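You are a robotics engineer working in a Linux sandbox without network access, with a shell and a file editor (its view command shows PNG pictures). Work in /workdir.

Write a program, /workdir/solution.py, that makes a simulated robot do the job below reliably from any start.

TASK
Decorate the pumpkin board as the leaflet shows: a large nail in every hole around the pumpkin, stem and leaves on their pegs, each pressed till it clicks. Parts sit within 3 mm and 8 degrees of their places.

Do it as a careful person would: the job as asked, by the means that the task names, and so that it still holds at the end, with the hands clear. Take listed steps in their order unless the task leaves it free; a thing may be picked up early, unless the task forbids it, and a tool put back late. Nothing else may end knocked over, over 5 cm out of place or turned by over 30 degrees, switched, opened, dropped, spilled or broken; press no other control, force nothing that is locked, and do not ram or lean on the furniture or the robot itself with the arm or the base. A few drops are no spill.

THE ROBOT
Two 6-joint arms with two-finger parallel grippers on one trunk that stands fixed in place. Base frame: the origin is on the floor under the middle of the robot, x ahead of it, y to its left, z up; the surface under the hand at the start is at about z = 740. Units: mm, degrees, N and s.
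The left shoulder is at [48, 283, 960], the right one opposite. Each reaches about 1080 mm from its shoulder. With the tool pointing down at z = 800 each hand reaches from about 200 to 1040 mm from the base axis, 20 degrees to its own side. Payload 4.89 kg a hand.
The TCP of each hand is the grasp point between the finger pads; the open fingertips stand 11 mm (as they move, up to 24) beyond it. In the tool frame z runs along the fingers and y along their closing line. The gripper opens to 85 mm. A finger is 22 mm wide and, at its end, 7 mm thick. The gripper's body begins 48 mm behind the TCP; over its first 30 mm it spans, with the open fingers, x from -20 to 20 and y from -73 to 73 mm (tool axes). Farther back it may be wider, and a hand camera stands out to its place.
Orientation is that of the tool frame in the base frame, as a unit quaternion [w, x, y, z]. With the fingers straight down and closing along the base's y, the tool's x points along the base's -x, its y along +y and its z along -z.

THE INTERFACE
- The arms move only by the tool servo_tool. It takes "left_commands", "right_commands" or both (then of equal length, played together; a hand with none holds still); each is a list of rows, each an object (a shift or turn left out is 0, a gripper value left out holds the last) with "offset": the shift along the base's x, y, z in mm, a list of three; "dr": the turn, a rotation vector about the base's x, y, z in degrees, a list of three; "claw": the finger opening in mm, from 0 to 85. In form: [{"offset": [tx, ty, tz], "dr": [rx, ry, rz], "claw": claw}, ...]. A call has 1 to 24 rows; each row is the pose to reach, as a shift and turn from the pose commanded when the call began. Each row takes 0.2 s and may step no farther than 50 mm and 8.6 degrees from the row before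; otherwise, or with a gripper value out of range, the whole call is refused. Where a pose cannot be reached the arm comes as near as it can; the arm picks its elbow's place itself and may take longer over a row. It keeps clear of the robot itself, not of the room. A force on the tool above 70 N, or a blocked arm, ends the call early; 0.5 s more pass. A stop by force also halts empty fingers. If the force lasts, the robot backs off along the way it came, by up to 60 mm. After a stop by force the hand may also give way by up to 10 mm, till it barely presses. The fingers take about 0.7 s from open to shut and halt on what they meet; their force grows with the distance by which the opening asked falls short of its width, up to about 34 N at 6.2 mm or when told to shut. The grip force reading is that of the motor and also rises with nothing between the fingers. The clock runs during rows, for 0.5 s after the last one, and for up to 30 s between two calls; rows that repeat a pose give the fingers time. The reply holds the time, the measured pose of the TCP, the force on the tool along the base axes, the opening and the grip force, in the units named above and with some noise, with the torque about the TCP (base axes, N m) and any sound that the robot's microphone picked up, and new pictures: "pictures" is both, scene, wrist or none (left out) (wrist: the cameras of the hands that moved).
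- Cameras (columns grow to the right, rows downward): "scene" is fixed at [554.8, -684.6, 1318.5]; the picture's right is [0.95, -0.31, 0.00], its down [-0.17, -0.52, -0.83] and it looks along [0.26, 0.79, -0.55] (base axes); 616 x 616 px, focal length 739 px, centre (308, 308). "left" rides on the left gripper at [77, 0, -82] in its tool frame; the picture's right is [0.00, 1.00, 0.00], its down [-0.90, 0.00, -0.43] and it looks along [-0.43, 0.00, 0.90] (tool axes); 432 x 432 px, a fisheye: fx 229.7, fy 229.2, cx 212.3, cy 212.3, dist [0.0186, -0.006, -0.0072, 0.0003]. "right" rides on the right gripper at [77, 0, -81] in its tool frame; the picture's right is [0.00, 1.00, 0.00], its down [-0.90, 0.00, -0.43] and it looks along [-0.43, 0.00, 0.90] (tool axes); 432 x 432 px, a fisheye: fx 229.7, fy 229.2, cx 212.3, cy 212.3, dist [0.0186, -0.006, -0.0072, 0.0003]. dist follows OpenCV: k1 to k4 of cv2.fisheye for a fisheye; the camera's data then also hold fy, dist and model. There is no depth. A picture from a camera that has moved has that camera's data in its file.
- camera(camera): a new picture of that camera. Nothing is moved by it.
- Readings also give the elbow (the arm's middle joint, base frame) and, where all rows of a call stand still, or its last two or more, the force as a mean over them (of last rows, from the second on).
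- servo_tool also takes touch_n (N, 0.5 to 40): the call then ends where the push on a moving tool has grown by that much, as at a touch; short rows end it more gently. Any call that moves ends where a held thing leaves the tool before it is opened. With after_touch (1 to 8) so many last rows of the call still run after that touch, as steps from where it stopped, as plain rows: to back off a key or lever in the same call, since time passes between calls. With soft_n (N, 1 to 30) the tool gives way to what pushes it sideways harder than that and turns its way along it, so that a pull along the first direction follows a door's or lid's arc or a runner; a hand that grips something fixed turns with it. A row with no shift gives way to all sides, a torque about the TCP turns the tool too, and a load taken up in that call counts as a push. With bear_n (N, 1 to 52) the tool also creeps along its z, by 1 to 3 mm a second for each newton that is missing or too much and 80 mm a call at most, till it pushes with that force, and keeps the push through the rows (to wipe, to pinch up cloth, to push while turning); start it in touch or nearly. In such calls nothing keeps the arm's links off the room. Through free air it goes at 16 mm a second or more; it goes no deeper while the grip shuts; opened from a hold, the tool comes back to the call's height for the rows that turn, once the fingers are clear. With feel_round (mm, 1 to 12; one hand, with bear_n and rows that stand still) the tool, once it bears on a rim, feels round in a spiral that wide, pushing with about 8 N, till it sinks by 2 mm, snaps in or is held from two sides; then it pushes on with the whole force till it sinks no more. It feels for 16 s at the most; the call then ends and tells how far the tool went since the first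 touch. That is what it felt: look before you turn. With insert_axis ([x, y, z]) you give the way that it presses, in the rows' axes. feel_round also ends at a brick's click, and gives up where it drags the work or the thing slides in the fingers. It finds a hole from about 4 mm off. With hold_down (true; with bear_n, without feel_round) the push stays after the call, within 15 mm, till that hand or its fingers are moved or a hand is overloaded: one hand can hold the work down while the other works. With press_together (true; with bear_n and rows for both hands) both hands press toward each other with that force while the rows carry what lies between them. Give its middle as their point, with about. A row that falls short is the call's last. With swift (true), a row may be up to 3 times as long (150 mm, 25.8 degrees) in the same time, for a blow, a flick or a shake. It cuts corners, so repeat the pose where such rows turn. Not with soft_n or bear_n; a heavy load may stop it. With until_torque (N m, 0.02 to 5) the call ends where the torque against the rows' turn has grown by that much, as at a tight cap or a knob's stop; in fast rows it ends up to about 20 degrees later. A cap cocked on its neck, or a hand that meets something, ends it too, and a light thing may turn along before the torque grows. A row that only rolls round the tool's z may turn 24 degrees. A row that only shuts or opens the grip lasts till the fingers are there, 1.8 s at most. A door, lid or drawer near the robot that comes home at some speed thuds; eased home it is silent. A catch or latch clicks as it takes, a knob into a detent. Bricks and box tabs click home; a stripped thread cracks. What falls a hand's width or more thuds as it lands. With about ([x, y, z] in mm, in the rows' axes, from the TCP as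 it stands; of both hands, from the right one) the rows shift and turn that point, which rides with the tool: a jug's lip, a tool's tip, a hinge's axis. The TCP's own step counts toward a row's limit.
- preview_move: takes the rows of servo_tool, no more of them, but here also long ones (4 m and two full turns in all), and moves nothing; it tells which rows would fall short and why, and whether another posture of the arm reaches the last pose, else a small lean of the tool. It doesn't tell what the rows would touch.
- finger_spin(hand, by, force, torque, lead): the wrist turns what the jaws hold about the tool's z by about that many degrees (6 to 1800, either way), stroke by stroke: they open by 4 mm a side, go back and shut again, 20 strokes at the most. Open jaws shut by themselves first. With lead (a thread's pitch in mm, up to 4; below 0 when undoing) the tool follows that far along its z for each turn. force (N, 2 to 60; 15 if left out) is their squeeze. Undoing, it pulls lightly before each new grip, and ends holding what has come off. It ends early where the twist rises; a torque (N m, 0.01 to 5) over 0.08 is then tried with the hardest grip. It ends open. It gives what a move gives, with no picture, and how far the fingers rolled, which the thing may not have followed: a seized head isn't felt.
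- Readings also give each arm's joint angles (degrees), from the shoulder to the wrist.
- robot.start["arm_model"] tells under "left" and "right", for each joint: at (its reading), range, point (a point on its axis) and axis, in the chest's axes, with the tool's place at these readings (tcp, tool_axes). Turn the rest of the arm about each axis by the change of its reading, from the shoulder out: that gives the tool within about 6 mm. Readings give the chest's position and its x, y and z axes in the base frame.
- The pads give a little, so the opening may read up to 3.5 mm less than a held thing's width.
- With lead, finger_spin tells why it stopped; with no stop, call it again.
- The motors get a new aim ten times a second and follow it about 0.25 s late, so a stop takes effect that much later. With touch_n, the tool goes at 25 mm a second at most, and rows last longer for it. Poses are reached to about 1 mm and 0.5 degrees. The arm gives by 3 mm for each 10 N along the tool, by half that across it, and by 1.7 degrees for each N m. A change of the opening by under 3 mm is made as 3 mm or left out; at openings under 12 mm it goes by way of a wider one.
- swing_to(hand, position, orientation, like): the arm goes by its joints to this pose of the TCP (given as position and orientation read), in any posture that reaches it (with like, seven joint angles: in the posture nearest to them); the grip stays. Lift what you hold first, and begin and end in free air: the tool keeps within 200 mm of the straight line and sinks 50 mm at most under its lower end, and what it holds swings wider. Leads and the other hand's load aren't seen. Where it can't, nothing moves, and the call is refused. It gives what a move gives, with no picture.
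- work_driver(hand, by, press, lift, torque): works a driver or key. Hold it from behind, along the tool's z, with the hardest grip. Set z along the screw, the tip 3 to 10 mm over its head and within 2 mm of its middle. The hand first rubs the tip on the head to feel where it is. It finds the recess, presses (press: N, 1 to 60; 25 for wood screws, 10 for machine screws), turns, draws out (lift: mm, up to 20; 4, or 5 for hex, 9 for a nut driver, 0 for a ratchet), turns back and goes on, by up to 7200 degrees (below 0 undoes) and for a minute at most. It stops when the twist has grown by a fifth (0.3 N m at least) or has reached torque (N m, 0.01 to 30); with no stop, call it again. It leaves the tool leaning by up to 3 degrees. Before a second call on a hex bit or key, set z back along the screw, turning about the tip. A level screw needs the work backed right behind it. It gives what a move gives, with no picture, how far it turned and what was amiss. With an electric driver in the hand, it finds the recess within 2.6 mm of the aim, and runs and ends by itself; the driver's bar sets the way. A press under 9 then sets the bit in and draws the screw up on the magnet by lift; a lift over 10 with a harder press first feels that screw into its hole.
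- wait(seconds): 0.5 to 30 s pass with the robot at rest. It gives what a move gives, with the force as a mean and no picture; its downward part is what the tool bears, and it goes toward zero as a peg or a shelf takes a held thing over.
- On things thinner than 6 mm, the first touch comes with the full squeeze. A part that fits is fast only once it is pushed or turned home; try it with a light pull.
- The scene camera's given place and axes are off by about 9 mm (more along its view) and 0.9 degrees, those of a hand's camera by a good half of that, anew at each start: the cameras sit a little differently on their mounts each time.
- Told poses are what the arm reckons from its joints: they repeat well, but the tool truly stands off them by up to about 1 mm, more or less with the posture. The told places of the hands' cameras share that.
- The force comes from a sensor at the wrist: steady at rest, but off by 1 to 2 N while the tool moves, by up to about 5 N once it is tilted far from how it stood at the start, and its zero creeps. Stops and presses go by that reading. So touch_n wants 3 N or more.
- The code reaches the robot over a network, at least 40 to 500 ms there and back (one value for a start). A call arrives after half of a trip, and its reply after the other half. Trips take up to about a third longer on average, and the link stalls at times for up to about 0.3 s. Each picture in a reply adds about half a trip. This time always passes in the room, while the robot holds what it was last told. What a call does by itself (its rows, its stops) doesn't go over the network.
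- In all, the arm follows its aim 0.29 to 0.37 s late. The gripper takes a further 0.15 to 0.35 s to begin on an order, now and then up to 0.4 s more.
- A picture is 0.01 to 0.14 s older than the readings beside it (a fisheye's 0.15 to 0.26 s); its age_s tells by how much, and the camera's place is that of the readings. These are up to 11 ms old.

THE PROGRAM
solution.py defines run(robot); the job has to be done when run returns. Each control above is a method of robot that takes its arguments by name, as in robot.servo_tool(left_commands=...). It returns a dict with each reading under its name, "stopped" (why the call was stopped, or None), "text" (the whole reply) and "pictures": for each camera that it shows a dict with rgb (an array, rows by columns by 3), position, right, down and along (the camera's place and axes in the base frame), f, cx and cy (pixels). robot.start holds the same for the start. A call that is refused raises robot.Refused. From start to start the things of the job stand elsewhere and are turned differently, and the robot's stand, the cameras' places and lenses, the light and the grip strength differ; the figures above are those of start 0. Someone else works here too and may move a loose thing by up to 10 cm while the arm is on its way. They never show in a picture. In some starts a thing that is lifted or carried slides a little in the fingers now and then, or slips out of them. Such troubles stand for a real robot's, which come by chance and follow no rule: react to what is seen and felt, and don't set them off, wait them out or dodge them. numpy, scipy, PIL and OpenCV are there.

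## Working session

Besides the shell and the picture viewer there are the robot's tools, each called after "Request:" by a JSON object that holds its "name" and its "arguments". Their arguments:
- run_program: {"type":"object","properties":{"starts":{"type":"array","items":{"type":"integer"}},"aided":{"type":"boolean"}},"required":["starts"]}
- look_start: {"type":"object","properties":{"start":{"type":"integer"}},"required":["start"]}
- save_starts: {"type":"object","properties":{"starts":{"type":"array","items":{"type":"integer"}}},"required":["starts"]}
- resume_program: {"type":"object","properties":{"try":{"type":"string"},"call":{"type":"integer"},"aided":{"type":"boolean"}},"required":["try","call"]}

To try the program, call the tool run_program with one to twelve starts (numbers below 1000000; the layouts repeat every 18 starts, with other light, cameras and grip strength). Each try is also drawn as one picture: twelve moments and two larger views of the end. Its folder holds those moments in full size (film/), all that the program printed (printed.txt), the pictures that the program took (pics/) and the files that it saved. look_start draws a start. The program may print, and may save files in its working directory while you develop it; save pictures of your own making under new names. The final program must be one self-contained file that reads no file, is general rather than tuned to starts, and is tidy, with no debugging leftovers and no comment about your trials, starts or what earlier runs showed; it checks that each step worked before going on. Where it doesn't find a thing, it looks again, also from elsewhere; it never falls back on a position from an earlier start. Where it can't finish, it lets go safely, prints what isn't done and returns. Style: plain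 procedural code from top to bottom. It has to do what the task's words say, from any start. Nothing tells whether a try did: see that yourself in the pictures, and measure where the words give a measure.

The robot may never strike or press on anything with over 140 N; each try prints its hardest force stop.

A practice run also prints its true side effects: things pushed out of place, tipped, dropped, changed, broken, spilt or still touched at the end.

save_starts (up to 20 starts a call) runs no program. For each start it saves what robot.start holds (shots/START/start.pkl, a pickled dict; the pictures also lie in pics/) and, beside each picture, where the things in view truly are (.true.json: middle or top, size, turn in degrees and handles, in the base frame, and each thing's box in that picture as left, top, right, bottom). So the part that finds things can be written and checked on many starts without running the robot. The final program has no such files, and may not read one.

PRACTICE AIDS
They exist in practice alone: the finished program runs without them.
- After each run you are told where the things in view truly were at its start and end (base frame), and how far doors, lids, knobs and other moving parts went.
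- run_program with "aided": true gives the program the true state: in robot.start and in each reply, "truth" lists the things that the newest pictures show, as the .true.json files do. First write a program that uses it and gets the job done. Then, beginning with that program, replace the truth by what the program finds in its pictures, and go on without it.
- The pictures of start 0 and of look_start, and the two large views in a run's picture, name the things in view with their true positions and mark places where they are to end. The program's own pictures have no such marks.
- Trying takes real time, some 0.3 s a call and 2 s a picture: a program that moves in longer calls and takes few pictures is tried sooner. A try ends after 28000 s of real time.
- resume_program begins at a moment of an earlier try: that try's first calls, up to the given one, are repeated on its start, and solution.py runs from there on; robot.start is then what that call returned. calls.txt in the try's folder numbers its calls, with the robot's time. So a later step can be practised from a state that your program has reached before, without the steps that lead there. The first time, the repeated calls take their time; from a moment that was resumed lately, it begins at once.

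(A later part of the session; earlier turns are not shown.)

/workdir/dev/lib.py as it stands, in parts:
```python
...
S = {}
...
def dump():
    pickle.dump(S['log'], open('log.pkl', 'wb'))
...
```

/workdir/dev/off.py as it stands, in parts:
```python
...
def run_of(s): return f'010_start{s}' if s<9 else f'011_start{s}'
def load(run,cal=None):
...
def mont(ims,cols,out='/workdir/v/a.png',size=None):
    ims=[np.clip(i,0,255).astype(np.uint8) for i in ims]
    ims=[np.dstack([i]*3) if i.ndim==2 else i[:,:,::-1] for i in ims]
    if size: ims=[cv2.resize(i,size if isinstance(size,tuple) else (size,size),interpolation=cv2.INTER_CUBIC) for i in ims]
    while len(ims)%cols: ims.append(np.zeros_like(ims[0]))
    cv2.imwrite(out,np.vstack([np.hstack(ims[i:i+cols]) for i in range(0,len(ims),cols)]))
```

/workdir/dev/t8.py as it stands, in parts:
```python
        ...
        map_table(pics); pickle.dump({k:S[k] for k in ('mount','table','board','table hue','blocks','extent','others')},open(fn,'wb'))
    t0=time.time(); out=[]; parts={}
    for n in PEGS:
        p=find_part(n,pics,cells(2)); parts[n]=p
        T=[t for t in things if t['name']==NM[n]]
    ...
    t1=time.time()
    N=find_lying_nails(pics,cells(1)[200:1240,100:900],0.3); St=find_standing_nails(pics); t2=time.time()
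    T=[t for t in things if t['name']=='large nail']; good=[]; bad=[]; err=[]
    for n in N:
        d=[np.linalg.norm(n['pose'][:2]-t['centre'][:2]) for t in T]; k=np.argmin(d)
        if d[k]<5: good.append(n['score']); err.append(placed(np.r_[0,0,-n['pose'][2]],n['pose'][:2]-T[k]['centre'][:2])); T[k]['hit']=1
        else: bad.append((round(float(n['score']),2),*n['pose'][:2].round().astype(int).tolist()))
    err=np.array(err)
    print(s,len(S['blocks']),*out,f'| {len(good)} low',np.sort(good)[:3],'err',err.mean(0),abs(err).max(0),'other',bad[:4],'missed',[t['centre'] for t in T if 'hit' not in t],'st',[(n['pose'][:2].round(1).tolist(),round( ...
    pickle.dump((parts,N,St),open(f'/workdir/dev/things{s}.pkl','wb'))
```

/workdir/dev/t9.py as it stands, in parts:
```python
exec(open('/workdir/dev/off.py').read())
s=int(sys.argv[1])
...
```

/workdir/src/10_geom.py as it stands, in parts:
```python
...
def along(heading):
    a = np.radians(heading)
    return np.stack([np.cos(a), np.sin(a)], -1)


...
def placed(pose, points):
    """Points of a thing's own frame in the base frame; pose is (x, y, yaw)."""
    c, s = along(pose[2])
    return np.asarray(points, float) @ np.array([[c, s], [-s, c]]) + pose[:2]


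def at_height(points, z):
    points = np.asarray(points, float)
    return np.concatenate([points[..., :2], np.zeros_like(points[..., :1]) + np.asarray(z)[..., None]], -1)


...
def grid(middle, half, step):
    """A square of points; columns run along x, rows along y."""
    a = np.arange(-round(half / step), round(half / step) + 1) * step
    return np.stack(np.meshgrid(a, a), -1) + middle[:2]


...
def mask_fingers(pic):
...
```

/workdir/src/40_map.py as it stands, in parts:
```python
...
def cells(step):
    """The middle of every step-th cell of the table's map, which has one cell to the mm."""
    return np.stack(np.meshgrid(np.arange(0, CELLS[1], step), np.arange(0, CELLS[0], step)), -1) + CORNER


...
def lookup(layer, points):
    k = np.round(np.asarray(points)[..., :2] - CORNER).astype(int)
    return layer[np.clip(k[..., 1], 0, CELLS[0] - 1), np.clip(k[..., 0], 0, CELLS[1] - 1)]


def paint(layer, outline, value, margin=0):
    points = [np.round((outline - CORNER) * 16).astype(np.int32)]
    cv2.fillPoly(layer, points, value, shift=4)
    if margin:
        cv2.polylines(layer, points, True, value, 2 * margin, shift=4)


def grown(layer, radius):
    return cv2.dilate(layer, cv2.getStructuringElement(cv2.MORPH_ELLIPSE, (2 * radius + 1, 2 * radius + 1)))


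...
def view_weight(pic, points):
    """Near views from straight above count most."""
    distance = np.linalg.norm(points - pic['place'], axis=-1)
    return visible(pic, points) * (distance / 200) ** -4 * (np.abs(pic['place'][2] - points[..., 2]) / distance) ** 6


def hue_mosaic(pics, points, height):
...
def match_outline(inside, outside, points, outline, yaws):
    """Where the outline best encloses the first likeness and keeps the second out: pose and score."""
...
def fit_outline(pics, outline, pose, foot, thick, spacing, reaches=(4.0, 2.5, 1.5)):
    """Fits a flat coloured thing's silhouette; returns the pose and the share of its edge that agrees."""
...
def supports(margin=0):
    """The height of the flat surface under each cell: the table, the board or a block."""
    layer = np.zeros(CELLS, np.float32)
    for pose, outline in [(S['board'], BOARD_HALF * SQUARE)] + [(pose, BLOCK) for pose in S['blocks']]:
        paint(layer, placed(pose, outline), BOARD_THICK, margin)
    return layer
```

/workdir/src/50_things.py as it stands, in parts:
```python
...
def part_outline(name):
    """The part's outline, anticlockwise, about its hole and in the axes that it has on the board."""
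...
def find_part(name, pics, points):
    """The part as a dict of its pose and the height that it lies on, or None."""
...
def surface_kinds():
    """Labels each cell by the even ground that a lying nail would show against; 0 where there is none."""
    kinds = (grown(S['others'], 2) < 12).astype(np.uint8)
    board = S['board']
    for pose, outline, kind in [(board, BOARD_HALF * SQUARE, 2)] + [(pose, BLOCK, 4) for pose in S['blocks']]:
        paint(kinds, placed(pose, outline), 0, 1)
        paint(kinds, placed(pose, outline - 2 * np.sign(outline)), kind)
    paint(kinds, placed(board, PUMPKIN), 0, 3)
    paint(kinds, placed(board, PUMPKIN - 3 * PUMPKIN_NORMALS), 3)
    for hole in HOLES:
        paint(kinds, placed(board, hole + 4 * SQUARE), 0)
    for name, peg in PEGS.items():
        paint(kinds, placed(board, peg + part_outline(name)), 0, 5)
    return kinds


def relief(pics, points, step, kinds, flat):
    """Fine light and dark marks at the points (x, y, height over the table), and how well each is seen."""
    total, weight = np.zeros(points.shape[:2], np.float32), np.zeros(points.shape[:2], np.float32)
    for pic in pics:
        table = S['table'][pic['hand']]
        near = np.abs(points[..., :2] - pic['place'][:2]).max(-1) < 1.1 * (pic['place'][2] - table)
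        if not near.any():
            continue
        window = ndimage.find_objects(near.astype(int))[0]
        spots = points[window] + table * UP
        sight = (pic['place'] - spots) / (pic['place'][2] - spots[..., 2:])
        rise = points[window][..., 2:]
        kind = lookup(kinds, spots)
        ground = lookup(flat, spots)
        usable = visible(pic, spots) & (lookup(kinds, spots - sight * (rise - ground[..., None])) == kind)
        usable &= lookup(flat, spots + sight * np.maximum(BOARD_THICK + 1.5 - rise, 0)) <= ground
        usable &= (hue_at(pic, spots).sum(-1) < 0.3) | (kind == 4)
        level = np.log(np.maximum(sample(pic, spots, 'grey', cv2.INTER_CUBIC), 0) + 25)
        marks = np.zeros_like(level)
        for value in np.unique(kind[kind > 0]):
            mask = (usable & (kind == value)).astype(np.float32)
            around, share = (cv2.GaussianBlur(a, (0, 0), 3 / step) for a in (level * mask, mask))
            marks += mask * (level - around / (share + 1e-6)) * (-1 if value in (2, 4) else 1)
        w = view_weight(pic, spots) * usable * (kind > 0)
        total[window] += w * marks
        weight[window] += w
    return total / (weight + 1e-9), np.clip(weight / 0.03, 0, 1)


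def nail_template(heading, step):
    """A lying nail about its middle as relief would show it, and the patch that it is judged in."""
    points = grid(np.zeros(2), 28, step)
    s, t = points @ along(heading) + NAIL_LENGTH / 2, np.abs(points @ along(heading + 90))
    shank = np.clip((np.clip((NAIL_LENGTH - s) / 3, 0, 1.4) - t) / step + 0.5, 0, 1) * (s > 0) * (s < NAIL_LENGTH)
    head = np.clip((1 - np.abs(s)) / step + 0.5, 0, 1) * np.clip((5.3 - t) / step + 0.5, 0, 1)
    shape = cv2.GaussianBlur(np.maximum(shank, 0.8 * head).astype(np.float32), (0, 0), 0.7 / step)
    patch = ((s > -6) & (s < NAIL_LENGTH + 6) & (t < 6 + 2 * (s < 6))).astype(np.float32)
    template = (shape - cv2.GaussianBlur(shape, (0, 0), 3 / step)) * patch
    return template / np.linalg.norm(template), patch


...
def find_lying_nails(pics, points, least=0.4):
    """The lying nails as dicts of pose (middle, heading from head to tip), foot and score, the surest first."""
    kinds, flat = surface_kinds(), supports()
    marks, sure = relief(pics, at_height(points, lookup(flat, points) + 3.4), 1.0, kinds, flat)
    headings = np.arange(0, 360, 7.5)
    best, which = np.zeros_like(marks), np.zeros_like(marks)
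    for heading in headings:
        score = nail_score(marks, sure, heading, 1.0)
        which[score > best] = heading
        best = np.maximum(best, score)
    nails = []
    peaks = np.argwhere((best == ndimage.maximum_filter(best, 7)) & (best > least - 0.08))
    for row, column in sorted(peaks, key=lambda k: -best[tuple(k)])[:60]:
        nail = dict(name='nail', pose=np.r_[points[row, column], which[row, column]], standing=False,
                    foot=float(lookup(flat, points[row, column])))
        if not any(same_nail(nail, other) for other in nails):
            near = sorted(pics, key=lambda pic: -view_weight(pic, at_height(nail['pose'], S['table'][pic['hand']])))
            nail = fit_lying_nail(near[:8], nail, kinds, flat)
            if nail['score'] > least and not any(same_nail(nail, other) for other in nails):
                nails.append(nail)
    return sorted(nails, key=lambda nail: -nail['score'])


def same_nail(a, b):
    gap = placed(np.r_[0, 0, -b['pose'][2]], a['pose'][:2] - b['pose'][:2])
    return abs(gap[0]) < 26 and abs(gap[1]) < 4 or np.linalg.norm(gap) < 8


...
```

View /workdir/v/a.png

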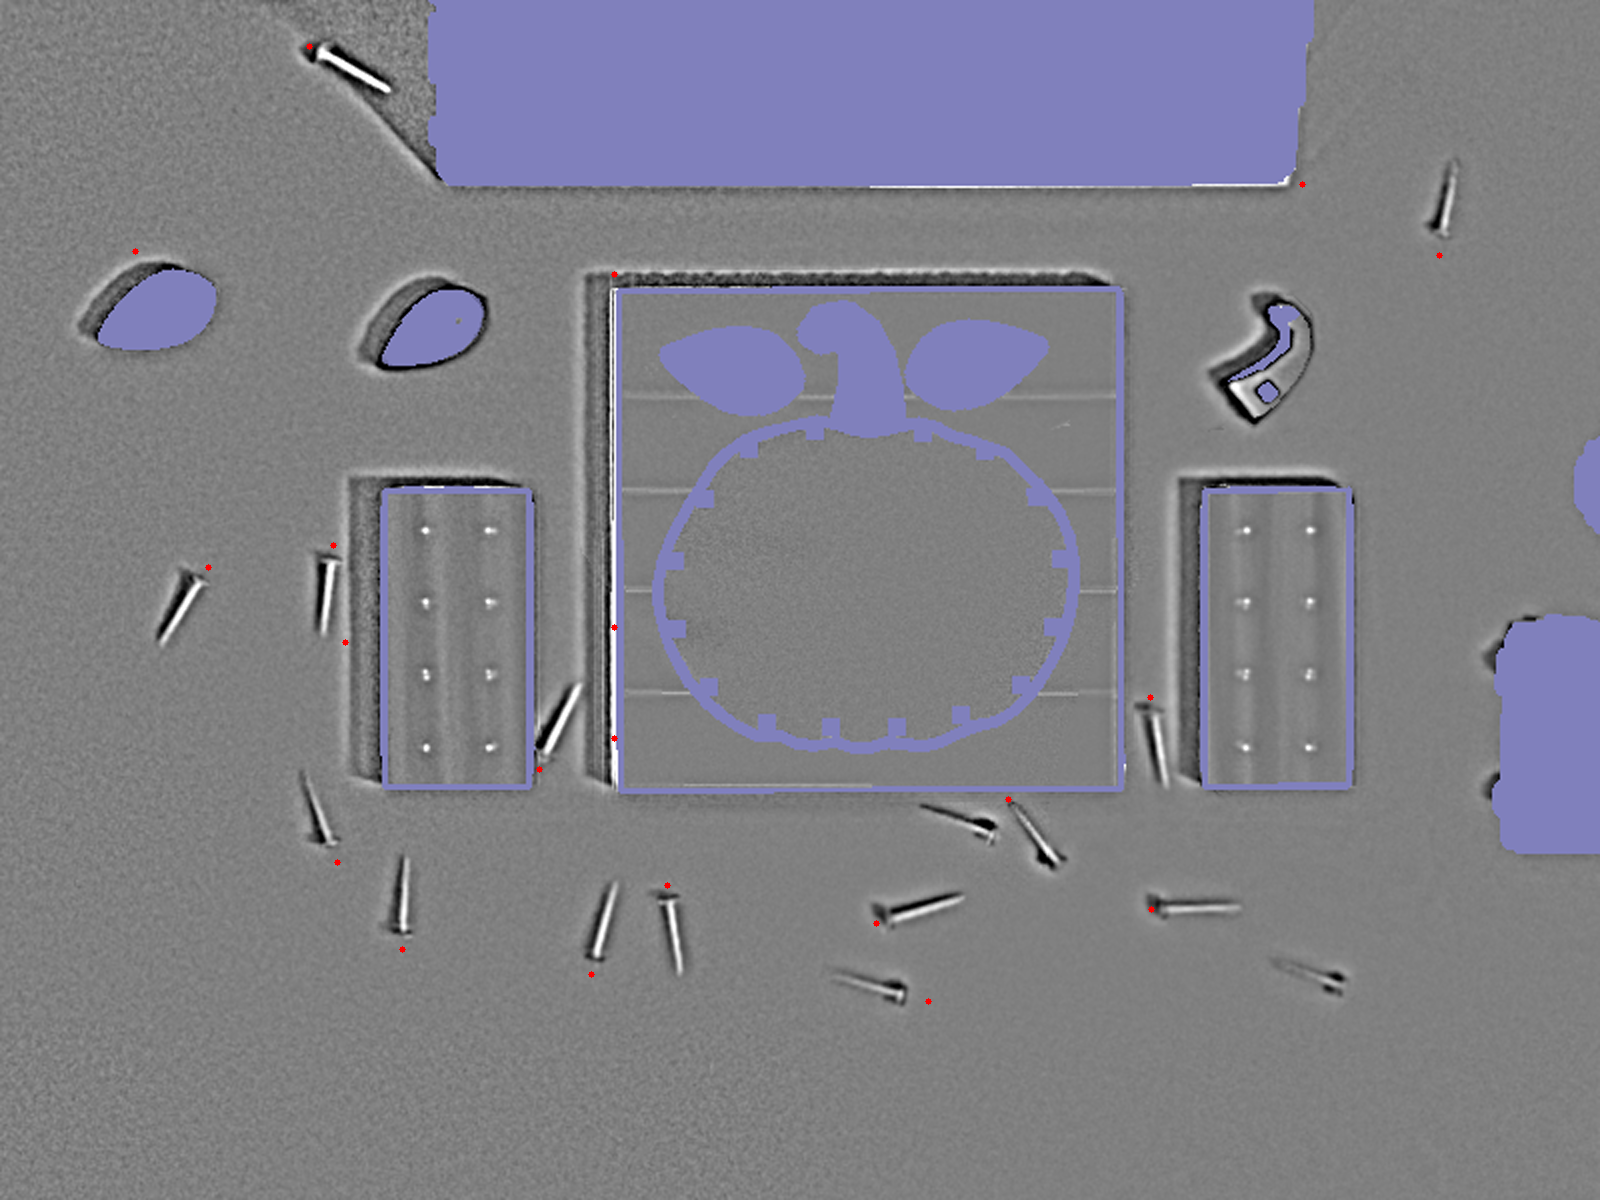

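```bash
cd /workdir; python3 - <<'E'
s=open('src/50_things.py').read()
a=s.index('def nail_template'); b=s.index('def same_nail')
s=s[:a]+'''def shifted(image, step, s, t=0.0):
    """The image as it is s mm along its rows and t mm down its columns from each pixel."""
    shift = np.array([[1, 0, -s / step], [0, 1, -t / step]], np.float32)
    return cv2.warpAffine(image, shift, image.shape[::-1])


def ridges(marks, step, length):
    """How much brighter than both its sides a streak of this length along the rows is."""
    line = cv2.GaussianBlur(marks, (0, 0), sigmaX=0.3 * length / step, sigmaY=0.5 / step)
    return line - np.maximum(shifted(line, step, 0, 3.2), shifted(line, step, 0, -3.2))


def nail_evidence(marks, step):
    """For a nail along the rows about each pixel: its shank's strength, and how much more its first end looks a head."""
    ridge = ridges(marks, step, 9)
    pieces = np.array([shifted(ridge, step, s) for s in (-11, -4, 4, 11)])
    beyond = np.maximum(shifted(ridge, step, -28), 0) + np.maximum(shifted(ridge, step, 28), 0)
    shank = 0.5 * (pieces.min(0) + pieces.mean(0)) - 0.45 * beyond
    across = cv2.GaussianBlur(marks, (0, 0), 0.7 / step)
    across = np.abs(shifted(across, step, 1.2) - shifted(across, step, -1.2))
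    across = cv2.GaussianBlur(across, (0, 0), sigmaX=2.5 / step, sigmaY=1.0 / step)
    across = np.sqrt(shifted(across, step, 0, 3.8) * shifted(across, step, 0, -3.8))
    return shank, shifted(across, step, -NAIL_LENGTH / 2) - shifted(across, step, NAIL_LENGTH / 2)


def nail_patch(pics, pose, foot, ground, slope):
    local = grid(np.zeros(2), 44, 0.5)[48:-48]
    height = foot + np.clip(3.4 - local[..., 0] * np.tan(np.radians(slope)), 1.2, HEAD_RADIUS)
    return relief(pics, at_height(placed(pose, local), height), 0.5, *ground)


def straighten(marks, pose):
    """Moves the pose onto the streak that the patch shows."""
    s, t = np.arange(-15, 15.1, 3.0), np.arange(-3, 3.1, 0.5)
    ridge = np.maximum(ridges(marks, 0.5, 5), 0)[np.ix_(40 + (2 * t).astype(int), 88 + (2 * s).astype(int))]
    share = np.maximum(ridge - 0.5 * ridge.max(0), 0) + 1e-9
    slope, offset = np.polyfit(s, t @ share / share.sum(0), 1, w=np.sqrt(ridge.max(0) + 1e-3))
    return np.r_[placed(pose, [0, offset]), pose[2] + np.degrees(np.arctan(slope))]


def slide_to_ends(marks, pose):
    """Moves the pose along the nail till the head's bar and both ends of the streak fit."""
    s = np.arange(-44, 44.1, 0.5)
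    streak = ridges(marks, 0.5, 2)[39:42].max(0)
    strength = max(np.median(streak[np.abs(s) < 14]), 0.02)
    streak = np.clip(streak / strength, 0, 0.8) - 0.35
    bar = ridges(np.ascontiguousarray(marks.T), 0.5, 2).T[np.r_[31:36, 45:50]].mean(0)
    shifts = np.arange(-7, 7.1, 0.25)
    fits = [0.5 * streak @ np.clip(NAIL_LENGTH / 2 + 0.5 - np.abs(s - shift), 0, 1)
            + 2 * np.tanh(np.interp(shift - NAIL_LENGTH / 2, s, bar) / strength) for shift in shifts]
    return np.r_[placed(pose, [shifts[np.argmax(fits)], 0]), pose[2]]


def fit_lying_nail(pics, pose, foot, ground):
    """Refines a nail's pose, finds which end is the head and scores it."""
    pose = straighten(nail_patch(pics, pose, foot, ground, 0), pose)
    fits = []
    for start in (pose, pose + [0, 0, 180]):
        for refine in (slide_to_ends, straighten):
            start = refine(nail_patch(pics, start, foot, ground, NAIL_SLOPE), start)
        shank, head = (layer[40, 88] for layer in nail_evidence(nail_patch(pics, start, foot, ground, NAIL_SLOPE), 0.5))
        fits.append(dict(name='nail', pose=start, foot=foot, standing=False, score=min(shank, 3 * head), shank=shank, head=head))
    return max(fits, key=lambda fit: fit['score'])


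def find_lying_nails(pics, points, least=0.03):
    """The lying nails as dicts of pose (middle, heading from head to tip), foot and score, the surest first."""
    ground = surface_kinds(), supports()
    marks = relief(pics, at_height(points, lookup(ground[1], points) + 3.4), 1.0, *ground)
    size = int(np.hypot(*marks.shape))
    middle = (points[0, 0] + points[-1, -1]) / 2
    peaks = []
    for heading in np.arange(0, 180, 6.0):
        frame = np.r_[placed(np.r_[middle, heading], [-size / 2, -size / 2]), heading]
        back = np.c_[along(heading), along(heading + 90), frame[:2] - points[0, 0]]
        turned = cv2.warpAffine(marks, back, (size, size), flags=cv2.INTER_LINEAR | cv2.WARP_INVERSE_MAP)
        shank, head = nail_evidence(turned, 1.0)
        score = np.minimum(shank, 0.5 * shank + 1.5 * np.abs(head))
        for row, column in np.argwhere((score == cv2.dilate(score, np.ones((7, 21)))) & (score > 0.7 * least)):
            peaks.append((score[row, column], np.r_[placed(frame, [column, row]), heading]))
    nails, tried = [], []
    for _, pose in sorted(peaks, key=lambda peak: -peak[0]):
        if len(tried) < 60 and not any(same_nail(pose, other) for other in tried):
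            tried.append(pose)
            near = sorted(pics, key=lambda pic: -view_weight(pic, at_height(pose, S['table'][pic['hand']])))
            nail = fit_lying_nail(near[:8], pose, float(lookup(ground[1], pose)), ground)
            if nail['score'] > least and not any(same_nail(nail['pose'], other['pose']) for other in nails):
                nails.append(nail)
    return sorted(nails, key=lambda nail: -nail['score'])


'''+s[b:]
s=s.replace("gap = placed(np.r_[0, 0, -b['pose'][2]], a['pose'][:2] - b['pose'][:2])","gap = placed(np.r_[0, 0, -b[2]], a[:2] - b[:2])")
s=s.replace("cv2.GaussianBlur(a, (0, 0), 3 / step) for a in","cv2.GaussianBlur(a, (0, 0), 6 / step) for a in")
s=s.replace("    return total / (weight + 1e-9), np.clip(weight / 0.03, 0, 1)","    return total / np.maximum(weight, 0.03)")
s=s.replace('''(x, y, height over the table), and how well each is seen."""''','''(x, y, height over the table); a nail shows light."""''')
s=s.replace("    kinds = (grown(S['others'], 2) < 12).astype(np.uint8)\n","    kinds = (grown(S['others'], 5) < 12).astype(np.uint8)\n    kinds[:, :int(S['extent'][0][0] - CORNER[0]) + 25] = 0\n")
s=s.replace("        paint(kinds, placed(pose, outline), 0, 1)\n","        paint(kinds, placed(pose, outline), 0, 2 if kind == 2 else 1)\n").replace("outline - 2 * np.sign(outline)","outline - 3 * np.sign(outline)")
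s=s.replace("surface_kinds(), supports()","surface_kinds(), supports(1)")
open('src/50_things.py','w').write(s)
s=open('dev/t8.py').read()
s=s.replace("100:900],0.3)","100:900],0.015)")
s=s.replace("    t0=time.time(); out=[]; parts={}\n    for n in PEGS:\n        p=find_part(n,pics,cells(2)); parts[n]=p","    t0=time.time(); out=[]; parts={}; old=pickle.load(open(f'/workdir/dev/things{s}.pkl','rb'))[0] if len(sys.argv)>2 else None\n    for n in PEGS:\n        p=old[n] if old else find_part(n,pics,cells(2)); parts[n]=p")
s=s.replace("print(s,len(S['blocks']),*out,","print(s,*([] if old else [len(S['blocks']),*out]),").replace("'err',err.mean(0),abs(err).max(0)","'err',err.mean(0),err.std(0),abs(err).max(0)")
open('dev/t8.py','w').write(s)
E
cat > dev/p8.sh <<'E'
cd /workdir; export OMP_NUM_THREADS=1; (python3 dev/t8.py 0,1,2,3,4,5,6,7,8 $1 > /tmp/a.txt 2>&1 &  python3 dev/t8.py 9,10,11,12,13,14,15,16,17 $1 > /tmp/b.txt 2>&1; wait); cat /tmp/a.txt /tmp/b.txt
E
bash dev/p8.sh 1
```

```text
0 | 13 low [0.02 0.03 0.05] err [ 0.08 -0.01] [1.47 0.42] [3.49 0.83] other [(0.09, 840, -285), (0.08, 830, -286), (0.05, 879, 125), (0.05, 1010, -185)] missed [[925.0, 185.0, 743.0], [697.0, -249.0, 743.0], [570.0, -75.0, 743.0]] st [] 0s 33s
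1 | 14 low [0.04 0.06 0.11] err [-0.45 -0.12] [2.1  0.48] [4.15 0.98] other [(0.07, 745, 81), (0.05, 735, -19), (0.05, 938, 99), (0.04, 705, -183)] missed [[819.0, -83.0, 743.0], [885.0, -117.0, 743.0]] st [] 0s 34s
2 | 14 low [0.06 0.07 0.08] err [ 1.03 -0.29] [1.02 0.73] [2.64 1.22] other [(0.06, 730, 271), (0.04, 1005, -190), (0.04, 930, 56), (0.04, 723, 30)] missed [[719.0, 284.0, 743.0], [553.0, -131.0, 743.0]] st [] 0s 32s
3 | 16 low [0.06 0.07 0.08] err [0.06 0.09] [1.66 0.77] [4.46 1.67] other [(0.05, 749, -244), (0.04, 693, -141), (0.03, 787, -243), (0.03, 1014, 269)] missed [] st [] 0s 30s
4 | 15 low [0.05 0.05 0.06] err [-0.    0.25] [2.15 0.89] [4.62 1.46] other [(0.06, 857, 119), (0.05, 904, 116), (0.04, 958, -91), (0.04, 756, 123)] missed [[782.0, 182.0, 743.0]] st [] 0s 34s
5 | 14 low [0.02 0.03 0.05] err [-0.1  -0.18] [1.32 0.82] [2.5  1.38] other [(0.04, 744, -105), (0.04, 850, 105), (0.02, 863, -165), (0.02, 700, 137)] missed [[549.0, 186.0, 743.0], [775.0, -243.0, 743.0]] st [] 0s 34s
6 | 16 low [0.05 0.06 0.06] err [-0.12  0.15] [1.61 0.32] [3.87 0.67] other [(0.07, 903, 220), (0.07, 881, 180), (0.06, 834, 179), (0.04, 731, -75)] missed [] st [] 0s 35s
7 | 14 low [0.02 0.05 0.05] err [-0.4  -0.05] [1.66 0.53] [3.87 1.13] other [(0.28, 682, -129), (0.07, 835, -84), (0.06, 894, -149), (0.06, 815, 170)] missed [[523.0, -33.0, 743.0]] st [] 0s 34s
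8 | 15 low [0.03 0.04 0.04] err [-0.91 -0.09] [2.05 0.49] [4.56 0.9 ] other [(0.06, 840, 168), (0.04, 708, -183), (0.03, 835, -83), (0.03, 708, -163)] missed [[747.0, 247.0, 743.0]] st [] 0s 33s
9 | 14 low [0.06 0.07 0.08] err [0.76 0.21] [1.44 0.79] [4.02 1.48] other [(0.14, 884, -216), (0.07, 881, 128), (0.06, 913, 151), (0.05, 834, 129)] missed [[643.0, -150.0, 743.0]] st [] 0s 37s
10 | 16 low [0.04 0.06 0.06] err [0.26 0.13] [1.35 0.59] [3.3  1.33] other [(0.11, 915, 152), (0.05, 833, 128), (0.05, 843, -204), (0.04, 928, -242)] missed [] st [] 0s 36s
11 | 14 low [0.02 0.04 0.08] err [ 0.46 -0.07] [1.15 0.69] [2.95 1.33] other [(0.07, 881, 129), (0.06, 733, 128), (0.03, 814, 235), (0.03, 733, -80)] missed [[824.0, -236.0, 743.0], [842.0, -215.0, 743.0]] st [] 0s 35s
12 | 14 low [0.05 0.07 0.08] err [-0.05  0.1 ] [1.23 0.44] [2.83 0.85] other [(0.2, 612, 19), (0.07, 919, -196), (0.05, 733, 128), (0.04, 894, 170)] missed [[720.0, 248.0, 767.0]] st [([720.3, 248.1], 0.81)] 0s 34s
13 | 12 low [0.02 0.03 0.06] err [-0.43 -0.19] [1.89 0.37] [4.67 0.85] other [(0.11, 891, -171), (0.08, 915, 153), (0.05, 772, 288), (0.05, 835, 131)] missed [[676.0, 300.0, 743.0], [669.0, -20.0, 743.0], [982.0, -265.0, 743.0], [592.0, -194.0, 743.0]] st [] 0s 37s
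14 | 14 low [0.04 0.06 0.06] err [0.14 0.05] [1.01 0.81] [2.43 1.44] other [(0.05, 915, 153), (0.05, 782, -143), (0.05, 836, 130), (0.04, 754, -161)] missed [[905.0, 216.0, 743.0], [608.0, -63.0, 743.0]] st [] 0s 38s
15 | 12 low [0.05 0.07 0.07] err [0.63 0.28] [1.53 0.79] [3.06 1.68] other [(0.06, 717, 114), (0.06, 866, 118), (0.05, 822, -96), (0.04, 811, 231)] missed [[772.0, 205.0, 766.0], [967.0, 20.0, 743.0], [569.0, -146.0, 743.0], [874.0, -201.0, 743.0]] st [([772.8, 204.3], 0.79)] 0s 38s
16 | 16 low [0.03 0.08 0.09] err [ 0.23 -0.24] [1.08 0.52] [3.01 1.13] other [(0.09, 834, 229), (0.08, 881, 229), (0.05, 733, 21), (0.04, 945, 155)] missed [] st [] 0s 36s
17 | 15 low [0.03 0.05 0.05] err [-0.27 -0.1 ] [2.06 0.52] [4.72 1.07] other [(0.1, 822, -285), (0.06, 882, 129), (0.05, 818, -270), (0.05, 733, 129)] missed [] st [] 0s 35s
```

```bash
cd /workdir; cat > dev/t10.py <<'E'
exec(open('/workdir/dev/off.py').read())
data=[]
for s in map(int,sys.argv[1].split(',')):
    pics,things=load(run_of(s)); S.update(pickle.load(open(f'/workdir/dev/map{s}.pkl','rb')))
    for p in pics: mask_fingers(p)
    parts,N,St=pickle.load(open(f'/workdir/dev/things{s}.pkl','rb'))
    for n,p in parts.items():
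        if p: paint(S['others'],placed(p['pose'],part_outline(n)),0,14)
    ground=surface_kinds(),supports(1)
    for t in things:
        if t['name']!='large nail' or t['centre'][2]>750: continue
        c=np.array(t['centre'][:2]); near=sorted(pics,key=lambda pic:-view_weight(pic,at_height(c,740.)))[:8]
        m=relief(near,at_height(grid(c,40,0.5),3.4),0.5,*ground); best=[]
        for a in np.arange(0,180,3.):
            r=cv2.warpAffine(m,cv2.getRotationMatrix2D((80,80),a,1),(161,161)); best.append(ridges(r,0.5,20)[78:83,80].max())
        pose=np.r_[c,3*np.argmax(best)]
        pose=straighten(nail_patch(near,pose,0,ground,0),pose)
        m=nail_patch(near,pose,0,ground,0); e=np.abs(m[28:53]); 
        if e[:,118:136].sum()>e[:,40:58].sum(): pose[2]+=180
        m=nail_patch(near,pose,0,ground,6)
        d=min([np.linalg.norm(n['pose'][:2]-c) for n in N])
        data.append((s,pose,m,d))
pickle.dump(data,open(f'/workdir/dev/patch{sys.argv[2]}.pkl','wb'))
E
export OMP_NUM_THREADS=1; python3 dev/t10.py 0,1,2,3,4,5,6,7,8 a & python3 dev/t10.py 9,10,11,12,13,14,15,16,17 b; wait
cat > dev/t11.py <<'E'
exec(open('/workdir/dev/off.py').read())
D=pickle.load(open('/workdir/dev/patcha.pkl','rb'))+pickle.load(open('/workdir/dev/patchb.pkl','rb'))
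D.sort(key=lambda d:-d[3]); ims=[]
for s,pose,m,d in D[:66]:
    im=np.dstack([np.clip(128+500*m,0,255)]*3).astype(np.uint8)[10:-10,20:-20]; im=cv2.resize(im,None,fx=2,fy=2)
    cv2.putText(im,f'{s} {pose[0]:.0f},{pose[1]:.0f} d{d:.0f}',(2,12),0,0.4,(255,255,0))
    for x in (137-78,137+78): cv2.line(im,(x,100),(x,120),(255,0,0))
    ims.append(im)
M=np.array([m/max(ridges(m,0.5,20)[40,88],0.05) for s,pose,m,d in D]).clip(-2,2)
for im in (128+120*M.mean(0),255*M.std(0)*1.5,128+120*np.median(M,0)): ims.append(cv2.resize(np.dstack([im]*3)[10:-10,20:-20],None,fx=2,fy=2))
mont(ims,6)
E
python3 dev/t11.py
```

```text
(no output)
```

View /workdir/v/a.png

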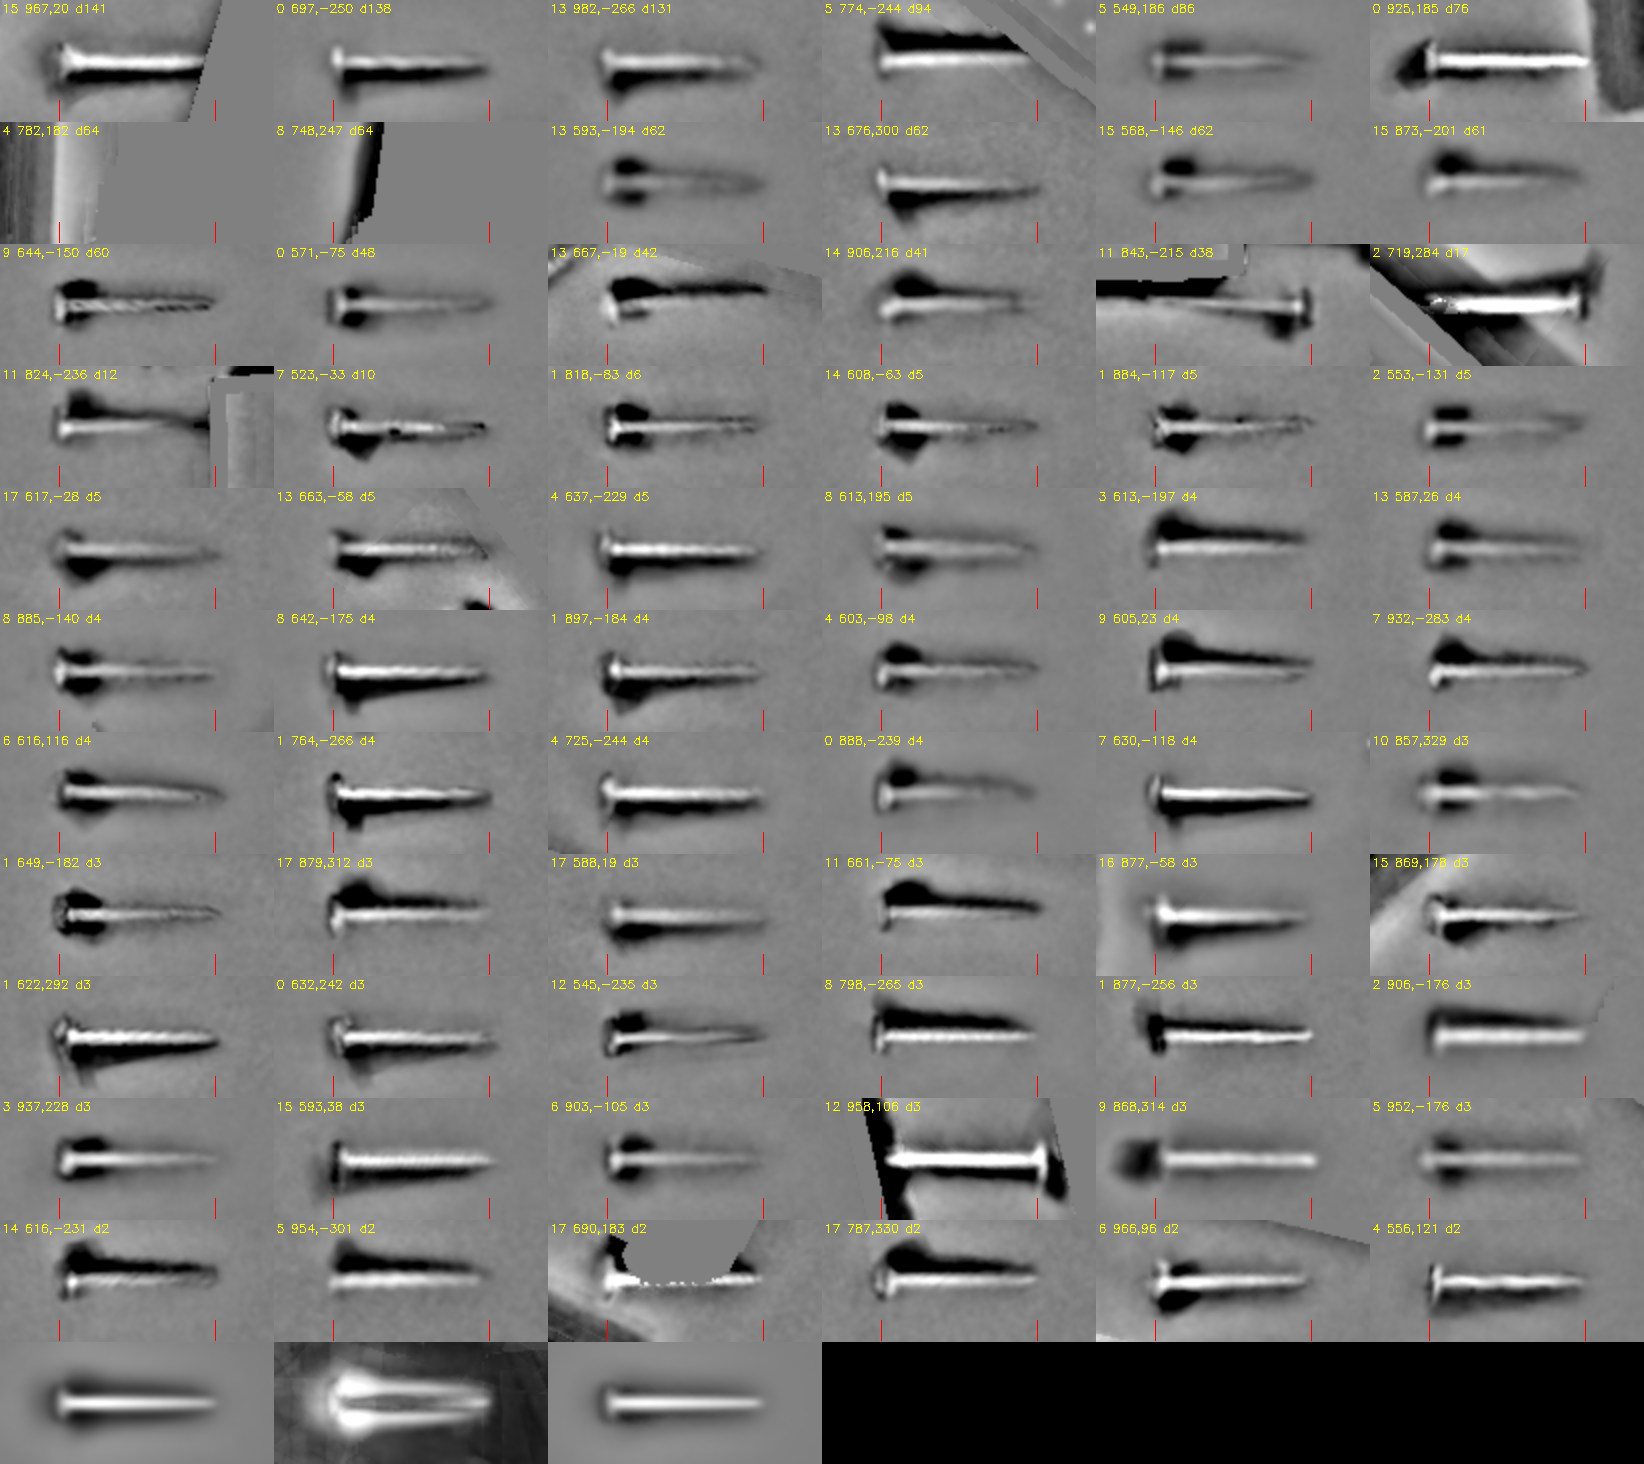

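```bash
cd /workdir; python3 - <<'E'
s=open('src/50_things.py').read()
a=s.index('def nail_evidence'); b=s.index('def same_nail')
s=s[:a]+'''def shank_strength(marks, step):
    """How well a streak of a nail's length, and no longer, lies along the rows about each pixel."""
    ridge = ridges(marks, step, 9)
    pieces = np.array([shifted(ridge, step, s) for s in (-11, -4, 4, 11)])
    beyond = np.maximum(shifted(ridge, step, -28), 0) + np.maximum(shifted(ridge, step, 28), 0)
    return 0.5 * (pieces.min(0) + pieces.mean(0)) - 0.35 * beyond


PATCH = grid(np.zeros(2), 40, 0.5)[60:-60]


def nail_looks():
    """A lying nail's shank, head, cast shadow and halo over PATCH, for light from all round."""
    def drawn(outline, blur):
        image = np.zeros(PATCH.shape[:2], np.float32)
        corners = (outline - [NAIL_LENGTH / 2, 0] - PATCH[0, 0]) * 8 - 0.5
        large = cv2.fillPoly(cv2.resize(image, None, fx=4, fy=4), [np.round(corners + 2).astype(np.int32)], 1)
        return cv2.GaussianBlur(cv2.resize(large, image.shape[::-1], interpolation=cv2.INTER_AREA), (0, 0), 2 * blur)

    shank = np.array([(0, -1.3), (NAIL_LENGTH - 3, -1.3), (NAIL_LENGTH, 0), (NAIL_LENGTH - 3, 1.3), (0, 1.3)])
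    heights = HEAD_RADIUS - shank[:, :1] * np.tan(np.radians(NAIL_SLOPE))
    rim = HEAD_RADIUS * along(np.arange(0, 360, 20.0))
    body, head = drawn(shank, 0.6), drawn(SQUARE * [0.8, 5.2], 0.6)
    aside = 1 - np.clip(body + head, 0, 1)
    halo = -(drawn(shank * [1, 2], 2.5) * np.linspace(1.3, 0, PATCH.shape[1]) + drawn(rim, 2.5)) * aside
    looks = []
    for light in [length * along(bearing) for length in (0.5, 1.0) for bearing in range(0, 360, 30)]:
        disc = (HEAD_RADIUS + rim[:, :1]) * light + rim * [0, 1] + np.sign(rim[:, :1] * light[0]) * [0.7, 0]
        cast = np.maximum(drawn(shank * [1, 1.3] + heights * light, 1.0), drawn(disc, 1.0))
        looks.append([body, head, -cast * aside, halo])
    return np.array(looks, np.float32)


NAIL_LOOKS = nail_looks()


def nail_patch(pics, pose, foot, ground, slope):
    height = foot + np.clip(3.4 - PATCH[..., 0] * np.tan(np.radians(slope)), 1.2, HEAD_RADIUS)
    return relief(pics, at_height(placed(pose, PATCH), height), 0.5, *ground)


def straighten(marks, pose):
    """Moves the pose onto the streak that the patch shows."""
    s, t = np.arange(-15, 15.1, 3.0), np.arange(-3, 3.1, 0.5)
    ridge = np.maximum(ridges(marks, 0.5, 5), 0)[np.ix_(20 + (2 * t).astype(int), 80 + (2 * s).astype(int))]
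    share = np.maximum(ridge - 0.5 * ridge.max(0), 0) + 1e-9
    slope, offset = np.polyfit(s, t @ share / share.sum(0), 1, w=np.sqrt(ridge.max(0) + 1e-3))
    return np.r_[placed(pose, [0, offset]), pose[2] + np.degrees(np.arctan(slope))]


def slide_to_head(marks, seen, pose):
    """Moves the pose along the streak to where a nail explains most of what endless stripes would not."""
    shifts, shares = np.arange(-16, 17, 2), []
    looks = NAIL_LOOKS[..., 16:-24]
    for shift in shifts:
        window = np.s_[:, 16 + shift:PATCH.shape[1] - 24 + shift]
        w = seen[window]
        data, model = (w * (a - (w * a).sum(-1, keepdims=True) / (w.sum(-1, keepdims=True) + 1e-6))
                       for a in (np.clip(marks[window], -0.3, 0.3), looks))
        data, model = data.ravel(), model.reshape(len(looks), 4, -1)
        overlap = model @ data
        amounts = np.linalg.solve(model @ model.transpose(0, 2, 1) + np.diag([0.5, 4, 2, 20]), overlap[..., None])[..., 0]
        explained = (amounts * overlap).sum(1) * (amounts[:, 2] + amounts[:, 3] > 0)
        shares.append(explained.max() / (data @ data + 0.012 ** 2 * len(data)))
    k = int(np.clip(np.argmax(shares), 1, len(shifts) - 2))
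    a, b, c = shares[k - 1:k + 2]
    shift = shifts[k] / 2 + np.clip(0.5 * (a - c) / min(a - 2 * b + c, -1e-9), -1, 1)
    return np.r_[placed(pose, [shift, 0]), pose[2]], max(shares)


def fit_lying_nail(pics, pose, foot, ground):
    """Refines a nail's pose, finds which end is the head and scores it."""
    light = polarity(ground[0], pose)
    pose = straighten(light * nail_patch(pics, pose, foot, ground, 0)[0], pose)
    fits = []
    for start in (pose, pose + [0, 0, 180]):
        marks, seen = nail_patch(pics, start, foot, ground, NAIL_SLOPE)
        fits.append(slide_to_head(marks, seen, start))
    pose = max(fits, key=lambda fit: fit[1])[0]
    pose = straighten(light * nail_patch(pics, pose, foot, ground, NAIL_SLOPE)[0], pose)
    marks, seen = nail_patch(pics, pose, foot, ground, NAIL_SLOPE)
    pose, share = slide_to_head(marks, seen, pose)
    strength = shank_strength(light * marks, 0.5)[19:22, 76:85].max()
    return dict(name='nail', pose=pose, foot=foot, standing=False, score=share * np.clip(strength / 0.04, 0, 1),
                doubt=min(fits[0][1], fits[1][1]) / (max(fits[0][1], fits[1][1]) + 1e-9), strength=strength)


def polarity(kinds, points):
    """A nail shows light on the table and the pumpkin, dark on white and on wood."""
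    return np.where(np.isin(lookup(kinds, points), (2, 4)), -1, 1).astype(np.float32)


def find_lying_nails(pics, points, least=0.25):
    """The lying nails as dicts of pose (middle, heading from head to tip), foot and score, the surest first."""
    ground = surface_kinds(), supports(1)
    marks = relief(pics, at_height(points, lookup(ground[1], points) + 3.4), 1.0, *ground)[0] * polarity(ground[0], points)
    size = int(np.hypot(*marks.shape))
    middle = (points[0, 0] + points[-1, -1]) / 2
    peaks = []
    for heading in np.arange(0, 180, 6.0):
        frame = np.r_[placed(np.r_[middle, heading], [-size / 2, -size / 2]), heading]
        back = np.c_[along(heading), along(heading + 90), frame[:2] - points[0, 0]]
        turned = cv2.warpAffine(marks, back, (size, size), flags=cv2.INTER_LINEAR | cv2.WARP_INVERSE_MAP)
        score = shank_strength(turned, 1.0)
        for row, column in np.argwhere((score == cv2.dilate(score, np.ones((7, 21)))) & (score > 0.015)):
            peaks.append((score[row, column], np.r_[placed(frame, [column, row]), heading]))
    nails, tried = [], []
    for _, pose in sorted(peaks, key=lambda peak: -peak[0]):
        if len(tried) < 80 and not any(same_nail(pose, other) for other in tried):
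            tried.append(pose)
            near = sorted(pics, key=lambda pic: -view_weight(pic, at_height(pose, S['table'][pic['hand']])))
            nails.append(fit_lying_nail(near[:8], pose, float(lookup(ground[1], pose)), ground))
    nails = sorted((nail for nail in nails if nail['score'] > least), key=lambda nail: -nail['score'])
    return [nail for k, nail in enumerate(nails) if not any(same_nail(nail['pose'], other['pose']) for other in nails[:k])]


'''+s[b:]
s=s.replace(" * (-1 if value in (2, 4) else 1)","")
s=s.replace("    return total / np.maximum(weight, 0.03)","    return total / np.maximum(weight, 0.03), (weight > 0.015).astype(np.float32)")
s=s.replace('''(x, y, height over the table); a nail shows light."""''','''(x, y, height over the table), and where they are seen."""''')
open('src/50_things.py','w').write(s)
s=open('dev/t8.py').read()
s=s.replace("100:900],0.015)","100:900],0.1)").replace("good.append(n['score']);","good.append(n['score']); dbt.append(n['doubt']);").replace("good=[];","good=[]; dbt=[];").replace("'err',err.mean(0)","'doubt',np.sort(dbt)[-2:],'err',err.mean(0)").replace("bad[:4]","bad[:3]")
open('dev/t8.py','w').write(s)
E
cat > dev/t12.py <<'E'
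exec(open('/workdir/dev/off.py').read())
cal=pickle.load(open('/workdir/dev/cal.pkl','rb')); ims=[]
for s in (0,4,8,17):
    pics,things=load(run_of(s),cal[s]); S.update(pickle.load(open(f'/workdir/dev/map{s}.pkl','rb')))
    points = cells(3)
    hue, _ = hue_mosaic(pics, points, BOARD_THICK)
    wood = np.clip(hue.sum(-1) / 0.15 - 1, 0, 1)
    print(s,S['blocks'])
    for _ in range(3):
        pose, score = match_outline(wood, wood, points, BLOCK, np.arange(0, 180, 6.0))
        near = sorted(pics, key=lambda pic: np.linalg.norm(pic['place'][:2] - pose[:2]))[:8]
        print('  ',pose,score,fit_outline(near, BLOCK, pose, 0, BOARD_THICK, 8, (6.0, 3.0, 2.0)),lookup(S['others'],grid(pose,30,10)).max())
        wood[np.linalg.norm(points - pose[:2], axis=-1) < 60] = 0
E
python3 dev/t12.py; bash dev/p8.sh 1
```

```text
0 [array([760.46, 230.23,  -0.07])]
   [760. 232.   0.] 0.8529271 (array([760.46, 230.23,  -0.07]), np.float64(0.8413284132841329)) 0.0
   [ 742. -467.    0.] 0.647024 (array([ 739.92, -470.52,    5.1 ]), np.float64(0.18666666666666668)) 270.0
   [ 760. -179.    0.] 0.6372311 (array([ 760.57, -180.08,    0.13]), np.float64(0.8582677165354331)) 64.0
4 [array([ 759.87, -179.94,    0.2 ])]
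   [ 760. -182.    0.] 0.7747939 (array([ 759.87, -179.94,    0.2 ]), np.float64(0.900709219858156)) 0.0
   [763. 223.   6.] 0.73847795 (array([762.66, 220.85,   5.93]), np.float64(0.8283582089552238)) 54.625
   [ 742. -467.    0.] 0.6332725 (array([ 739.59, -471.74,    2.76]), np.float64(0.18064516129032257)) 270.0
8 [array([ 760.37, -179.96,    0.04])]
   [ 760. -182.    0.] 0.84797335 (array([ 760.37, -179.96,    0.04]), np.float64(0.9418604651162791)) 0.0
   [781. 214.   0.] 0.7141889 (array([781.03, 206.74,   2.29]), np.float64(0.7414965986394558)) 73.0
   [ 742. -467.    0.] 0.62945706 (array([ 740.27, -466.77,   -0.69]), np.float64(0.1793103448275862)) 270.0
17 [array([ 760.22, -179.1 ,    0.11])]
   [ 760. -179.    0.] 0.8476434 (array([ 760.22, -179.1 ,    0.11]), np.float64(0.718213058419244)) 0.0
   [760. 232.   0.] 0.738506 (array([760.49, 230.25,   0.13]), np.float64(0.8736842105263158)) 55.0
   [ 742. -467.    0.] 0.5780356 (array([ 740.95, -470.55,    3.33]), np.float64(0.142433234421365)) 270.0
0 | 16 low [0.3  0.44 0.44] doubt [0.71 0.87] err [ 0.57 -0.22] [0.73 0.42] [1.76 0.86] other [(0.44, 732, 131), (0.44, 814, 248), (0.35, 879, 125)] missed [] st [] 0s 21s
1 | 16 low [0.61 0.63 0.63] doubt [0.57 0.58] err [ 0.49 -0.  ] [0.77 0.55] [1.82 0.99] other [(0.44, 750, 80), (0.41, 740, -20), (0.4, 816, -154)] missed [] st [] 0s 25s
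2 | 16 low [0.39 0.65 0.67] doubt [0.62 0.87] err [ 0.96 -0.23] [0.79 0.68] [2.41 1.13] other [(0.44, 937, 57), (0.4, 549, -159), (0.33, 1006, -190)] missed [] st [] 0s 25s
3 | 16 low [0.34 0.64 0.65] doubt [0.68 0.8 ] err [0.84 0.09] [0.62 0.76] [1.87 1.66] other [(0.45, 928, 205), (0.38, 759, -241), (0.28, 760, -225)] missed [] st [] 0s 26s
4 | 15 low [0.62 0.64 0.64] doubt [0.58 0.62] err [0.72 0.25] [0.64 0.89] [1.87 1.47] other [(0.46, 1006, -214), (0.4, 857, 119), (0.4, 904, 122)] missed [[782.0, 182.0, 743.0]] st [] 0s 24s
5 | 16 low [0.42 0.6  0.61] doubt [0.6  0.66] err [ 0.63 -0.07] [0.52 0.89] [1.54 1.79] other [(0.39, 748, 116), (0.37, 850, 120), (0.26, 809, 198)] missed [] st [] 0s 23s
6 | 16 low [0.45 0.49 0.62] doubt [0.56 0.62] err [0.82 0.16] [0.47 0.31] [1.68 0.65] other [(0.57, 1006, -132), (0.44, 834, 188), (0.38, 706, 294)] missed [] st [] 0s 24s
7 | 15 low [0.48 0.51 0.59] doubt [0.61 0.62] err [ 0.82 -0.02] [0.7  0.52] [2.07 1.12] other [(0.31, 734, -82), (0.31, 820, -160), (0.31, 682, -129)] missed [] st [] 0s 22s
8 | 15 low [0.47 0.54 0.58] doubt [0.58 0.59] err [ 0.53 -0.1 ] [0.55 0.5 ] [1.73 0.93] other [(0.48, 999, 298), (0.42, 958, -90), (0.4, 613, -7)] missed [[747.0, 247.0, 743.0]] st [] 0s 22s
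9 | 15 low [0.33 0.35 0.61] doubt [0.73 0.93] err [0.62 0.13] [0.78 0.81] [2.41 1.48] other [(0.57, 560, 28), (0.47, 733, 132), (0.44, 881, 135)] missed [] st [] 0s 24s
10 | 16 low [0.56 0.56 0.59] doubt [0.67 0.7 ] err [0.81 0.13] [0.61 0.58] [1.69 1.33] other [(0.45, 916, 152), (0.42, 733, 133), (0.39, 833, 137)] missed [] st [] 0s 28s
11 | 15 low [0.2  0.43 0.48] doubt [0.64 0.65] err [ 0.61 -0.14] [0.63 0.62] [1.26 1.06] other [(0.46, 733, 133), (0.45, 834, 138), (0.43, 881, 130)] missed [[824.0, -236.0, 743.0]] st [] 0s 29s
12 | 14 low [0.41 0.42 0.53] doubt [0.74 0.95] err [0.54 0.11] [0.89 0.43] [2.85 0.85] other [(0.72, 612, 19), (0.46, 917, 153), (0.45, 733, 135)] missed [[720.0, 248.0, 767.0]] st [([720.3, 248.1], 0.81)] 0s 28s
13 | 16 low [0.25 0.45 0.47] doubt [0.74 0.76] err [ 0.43 -0.14] [0.73 0.6 ] [1.57 1.52] other [(0.46, 916, 153), (0.42, 881, 137), (0.42, 835, 137)] missed [] st [] 0s 27s
14 | 16 low [0.42 0.43 0.52] doubt [0.67 0.76] err [0.19 0.  ] [0.96 0.83] [1.85 1.45] other [(0.42, 917, 153), (0.41, 883, 138), (0.36, 813, -164)] missed [] st [] 0s 27s
15 | 15 low [0.23 0.42 0.46] doubt [0.68 0.75] err [0.71 0.29] [0.83 0.73] [2.88 1.67] other [(0.42, 717, 119), (0.39, 703, 242), (0.39, 866, 126)] missed [[772.0, 205.0, 766.0]] st [([772.8, 204.3], 0.79)] 0s 24s
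16 | 15 low [0.47 0.57 0.63] doubt [0.7  0.72] err [ 0.57 -0.2 ] [0.54 0.52] [1.48 1.1 ] other [(0.39, 963, 169), (0.38, 834, 232), (0.38, 881, 227)] missed [[968.0, 172.0, 743.0]] st [] 0s 24s
17 | 15 low [0.42 0.55 0.62] doubt [0.62 0.95] err [ 0.7 -0.1] [0.68 0.49] [1.82 1.1 ] other [(0.46, 882, 129), (0.45, 821, -287), (0.45, 733, 136)] missed [] st [] 0s 24s
```

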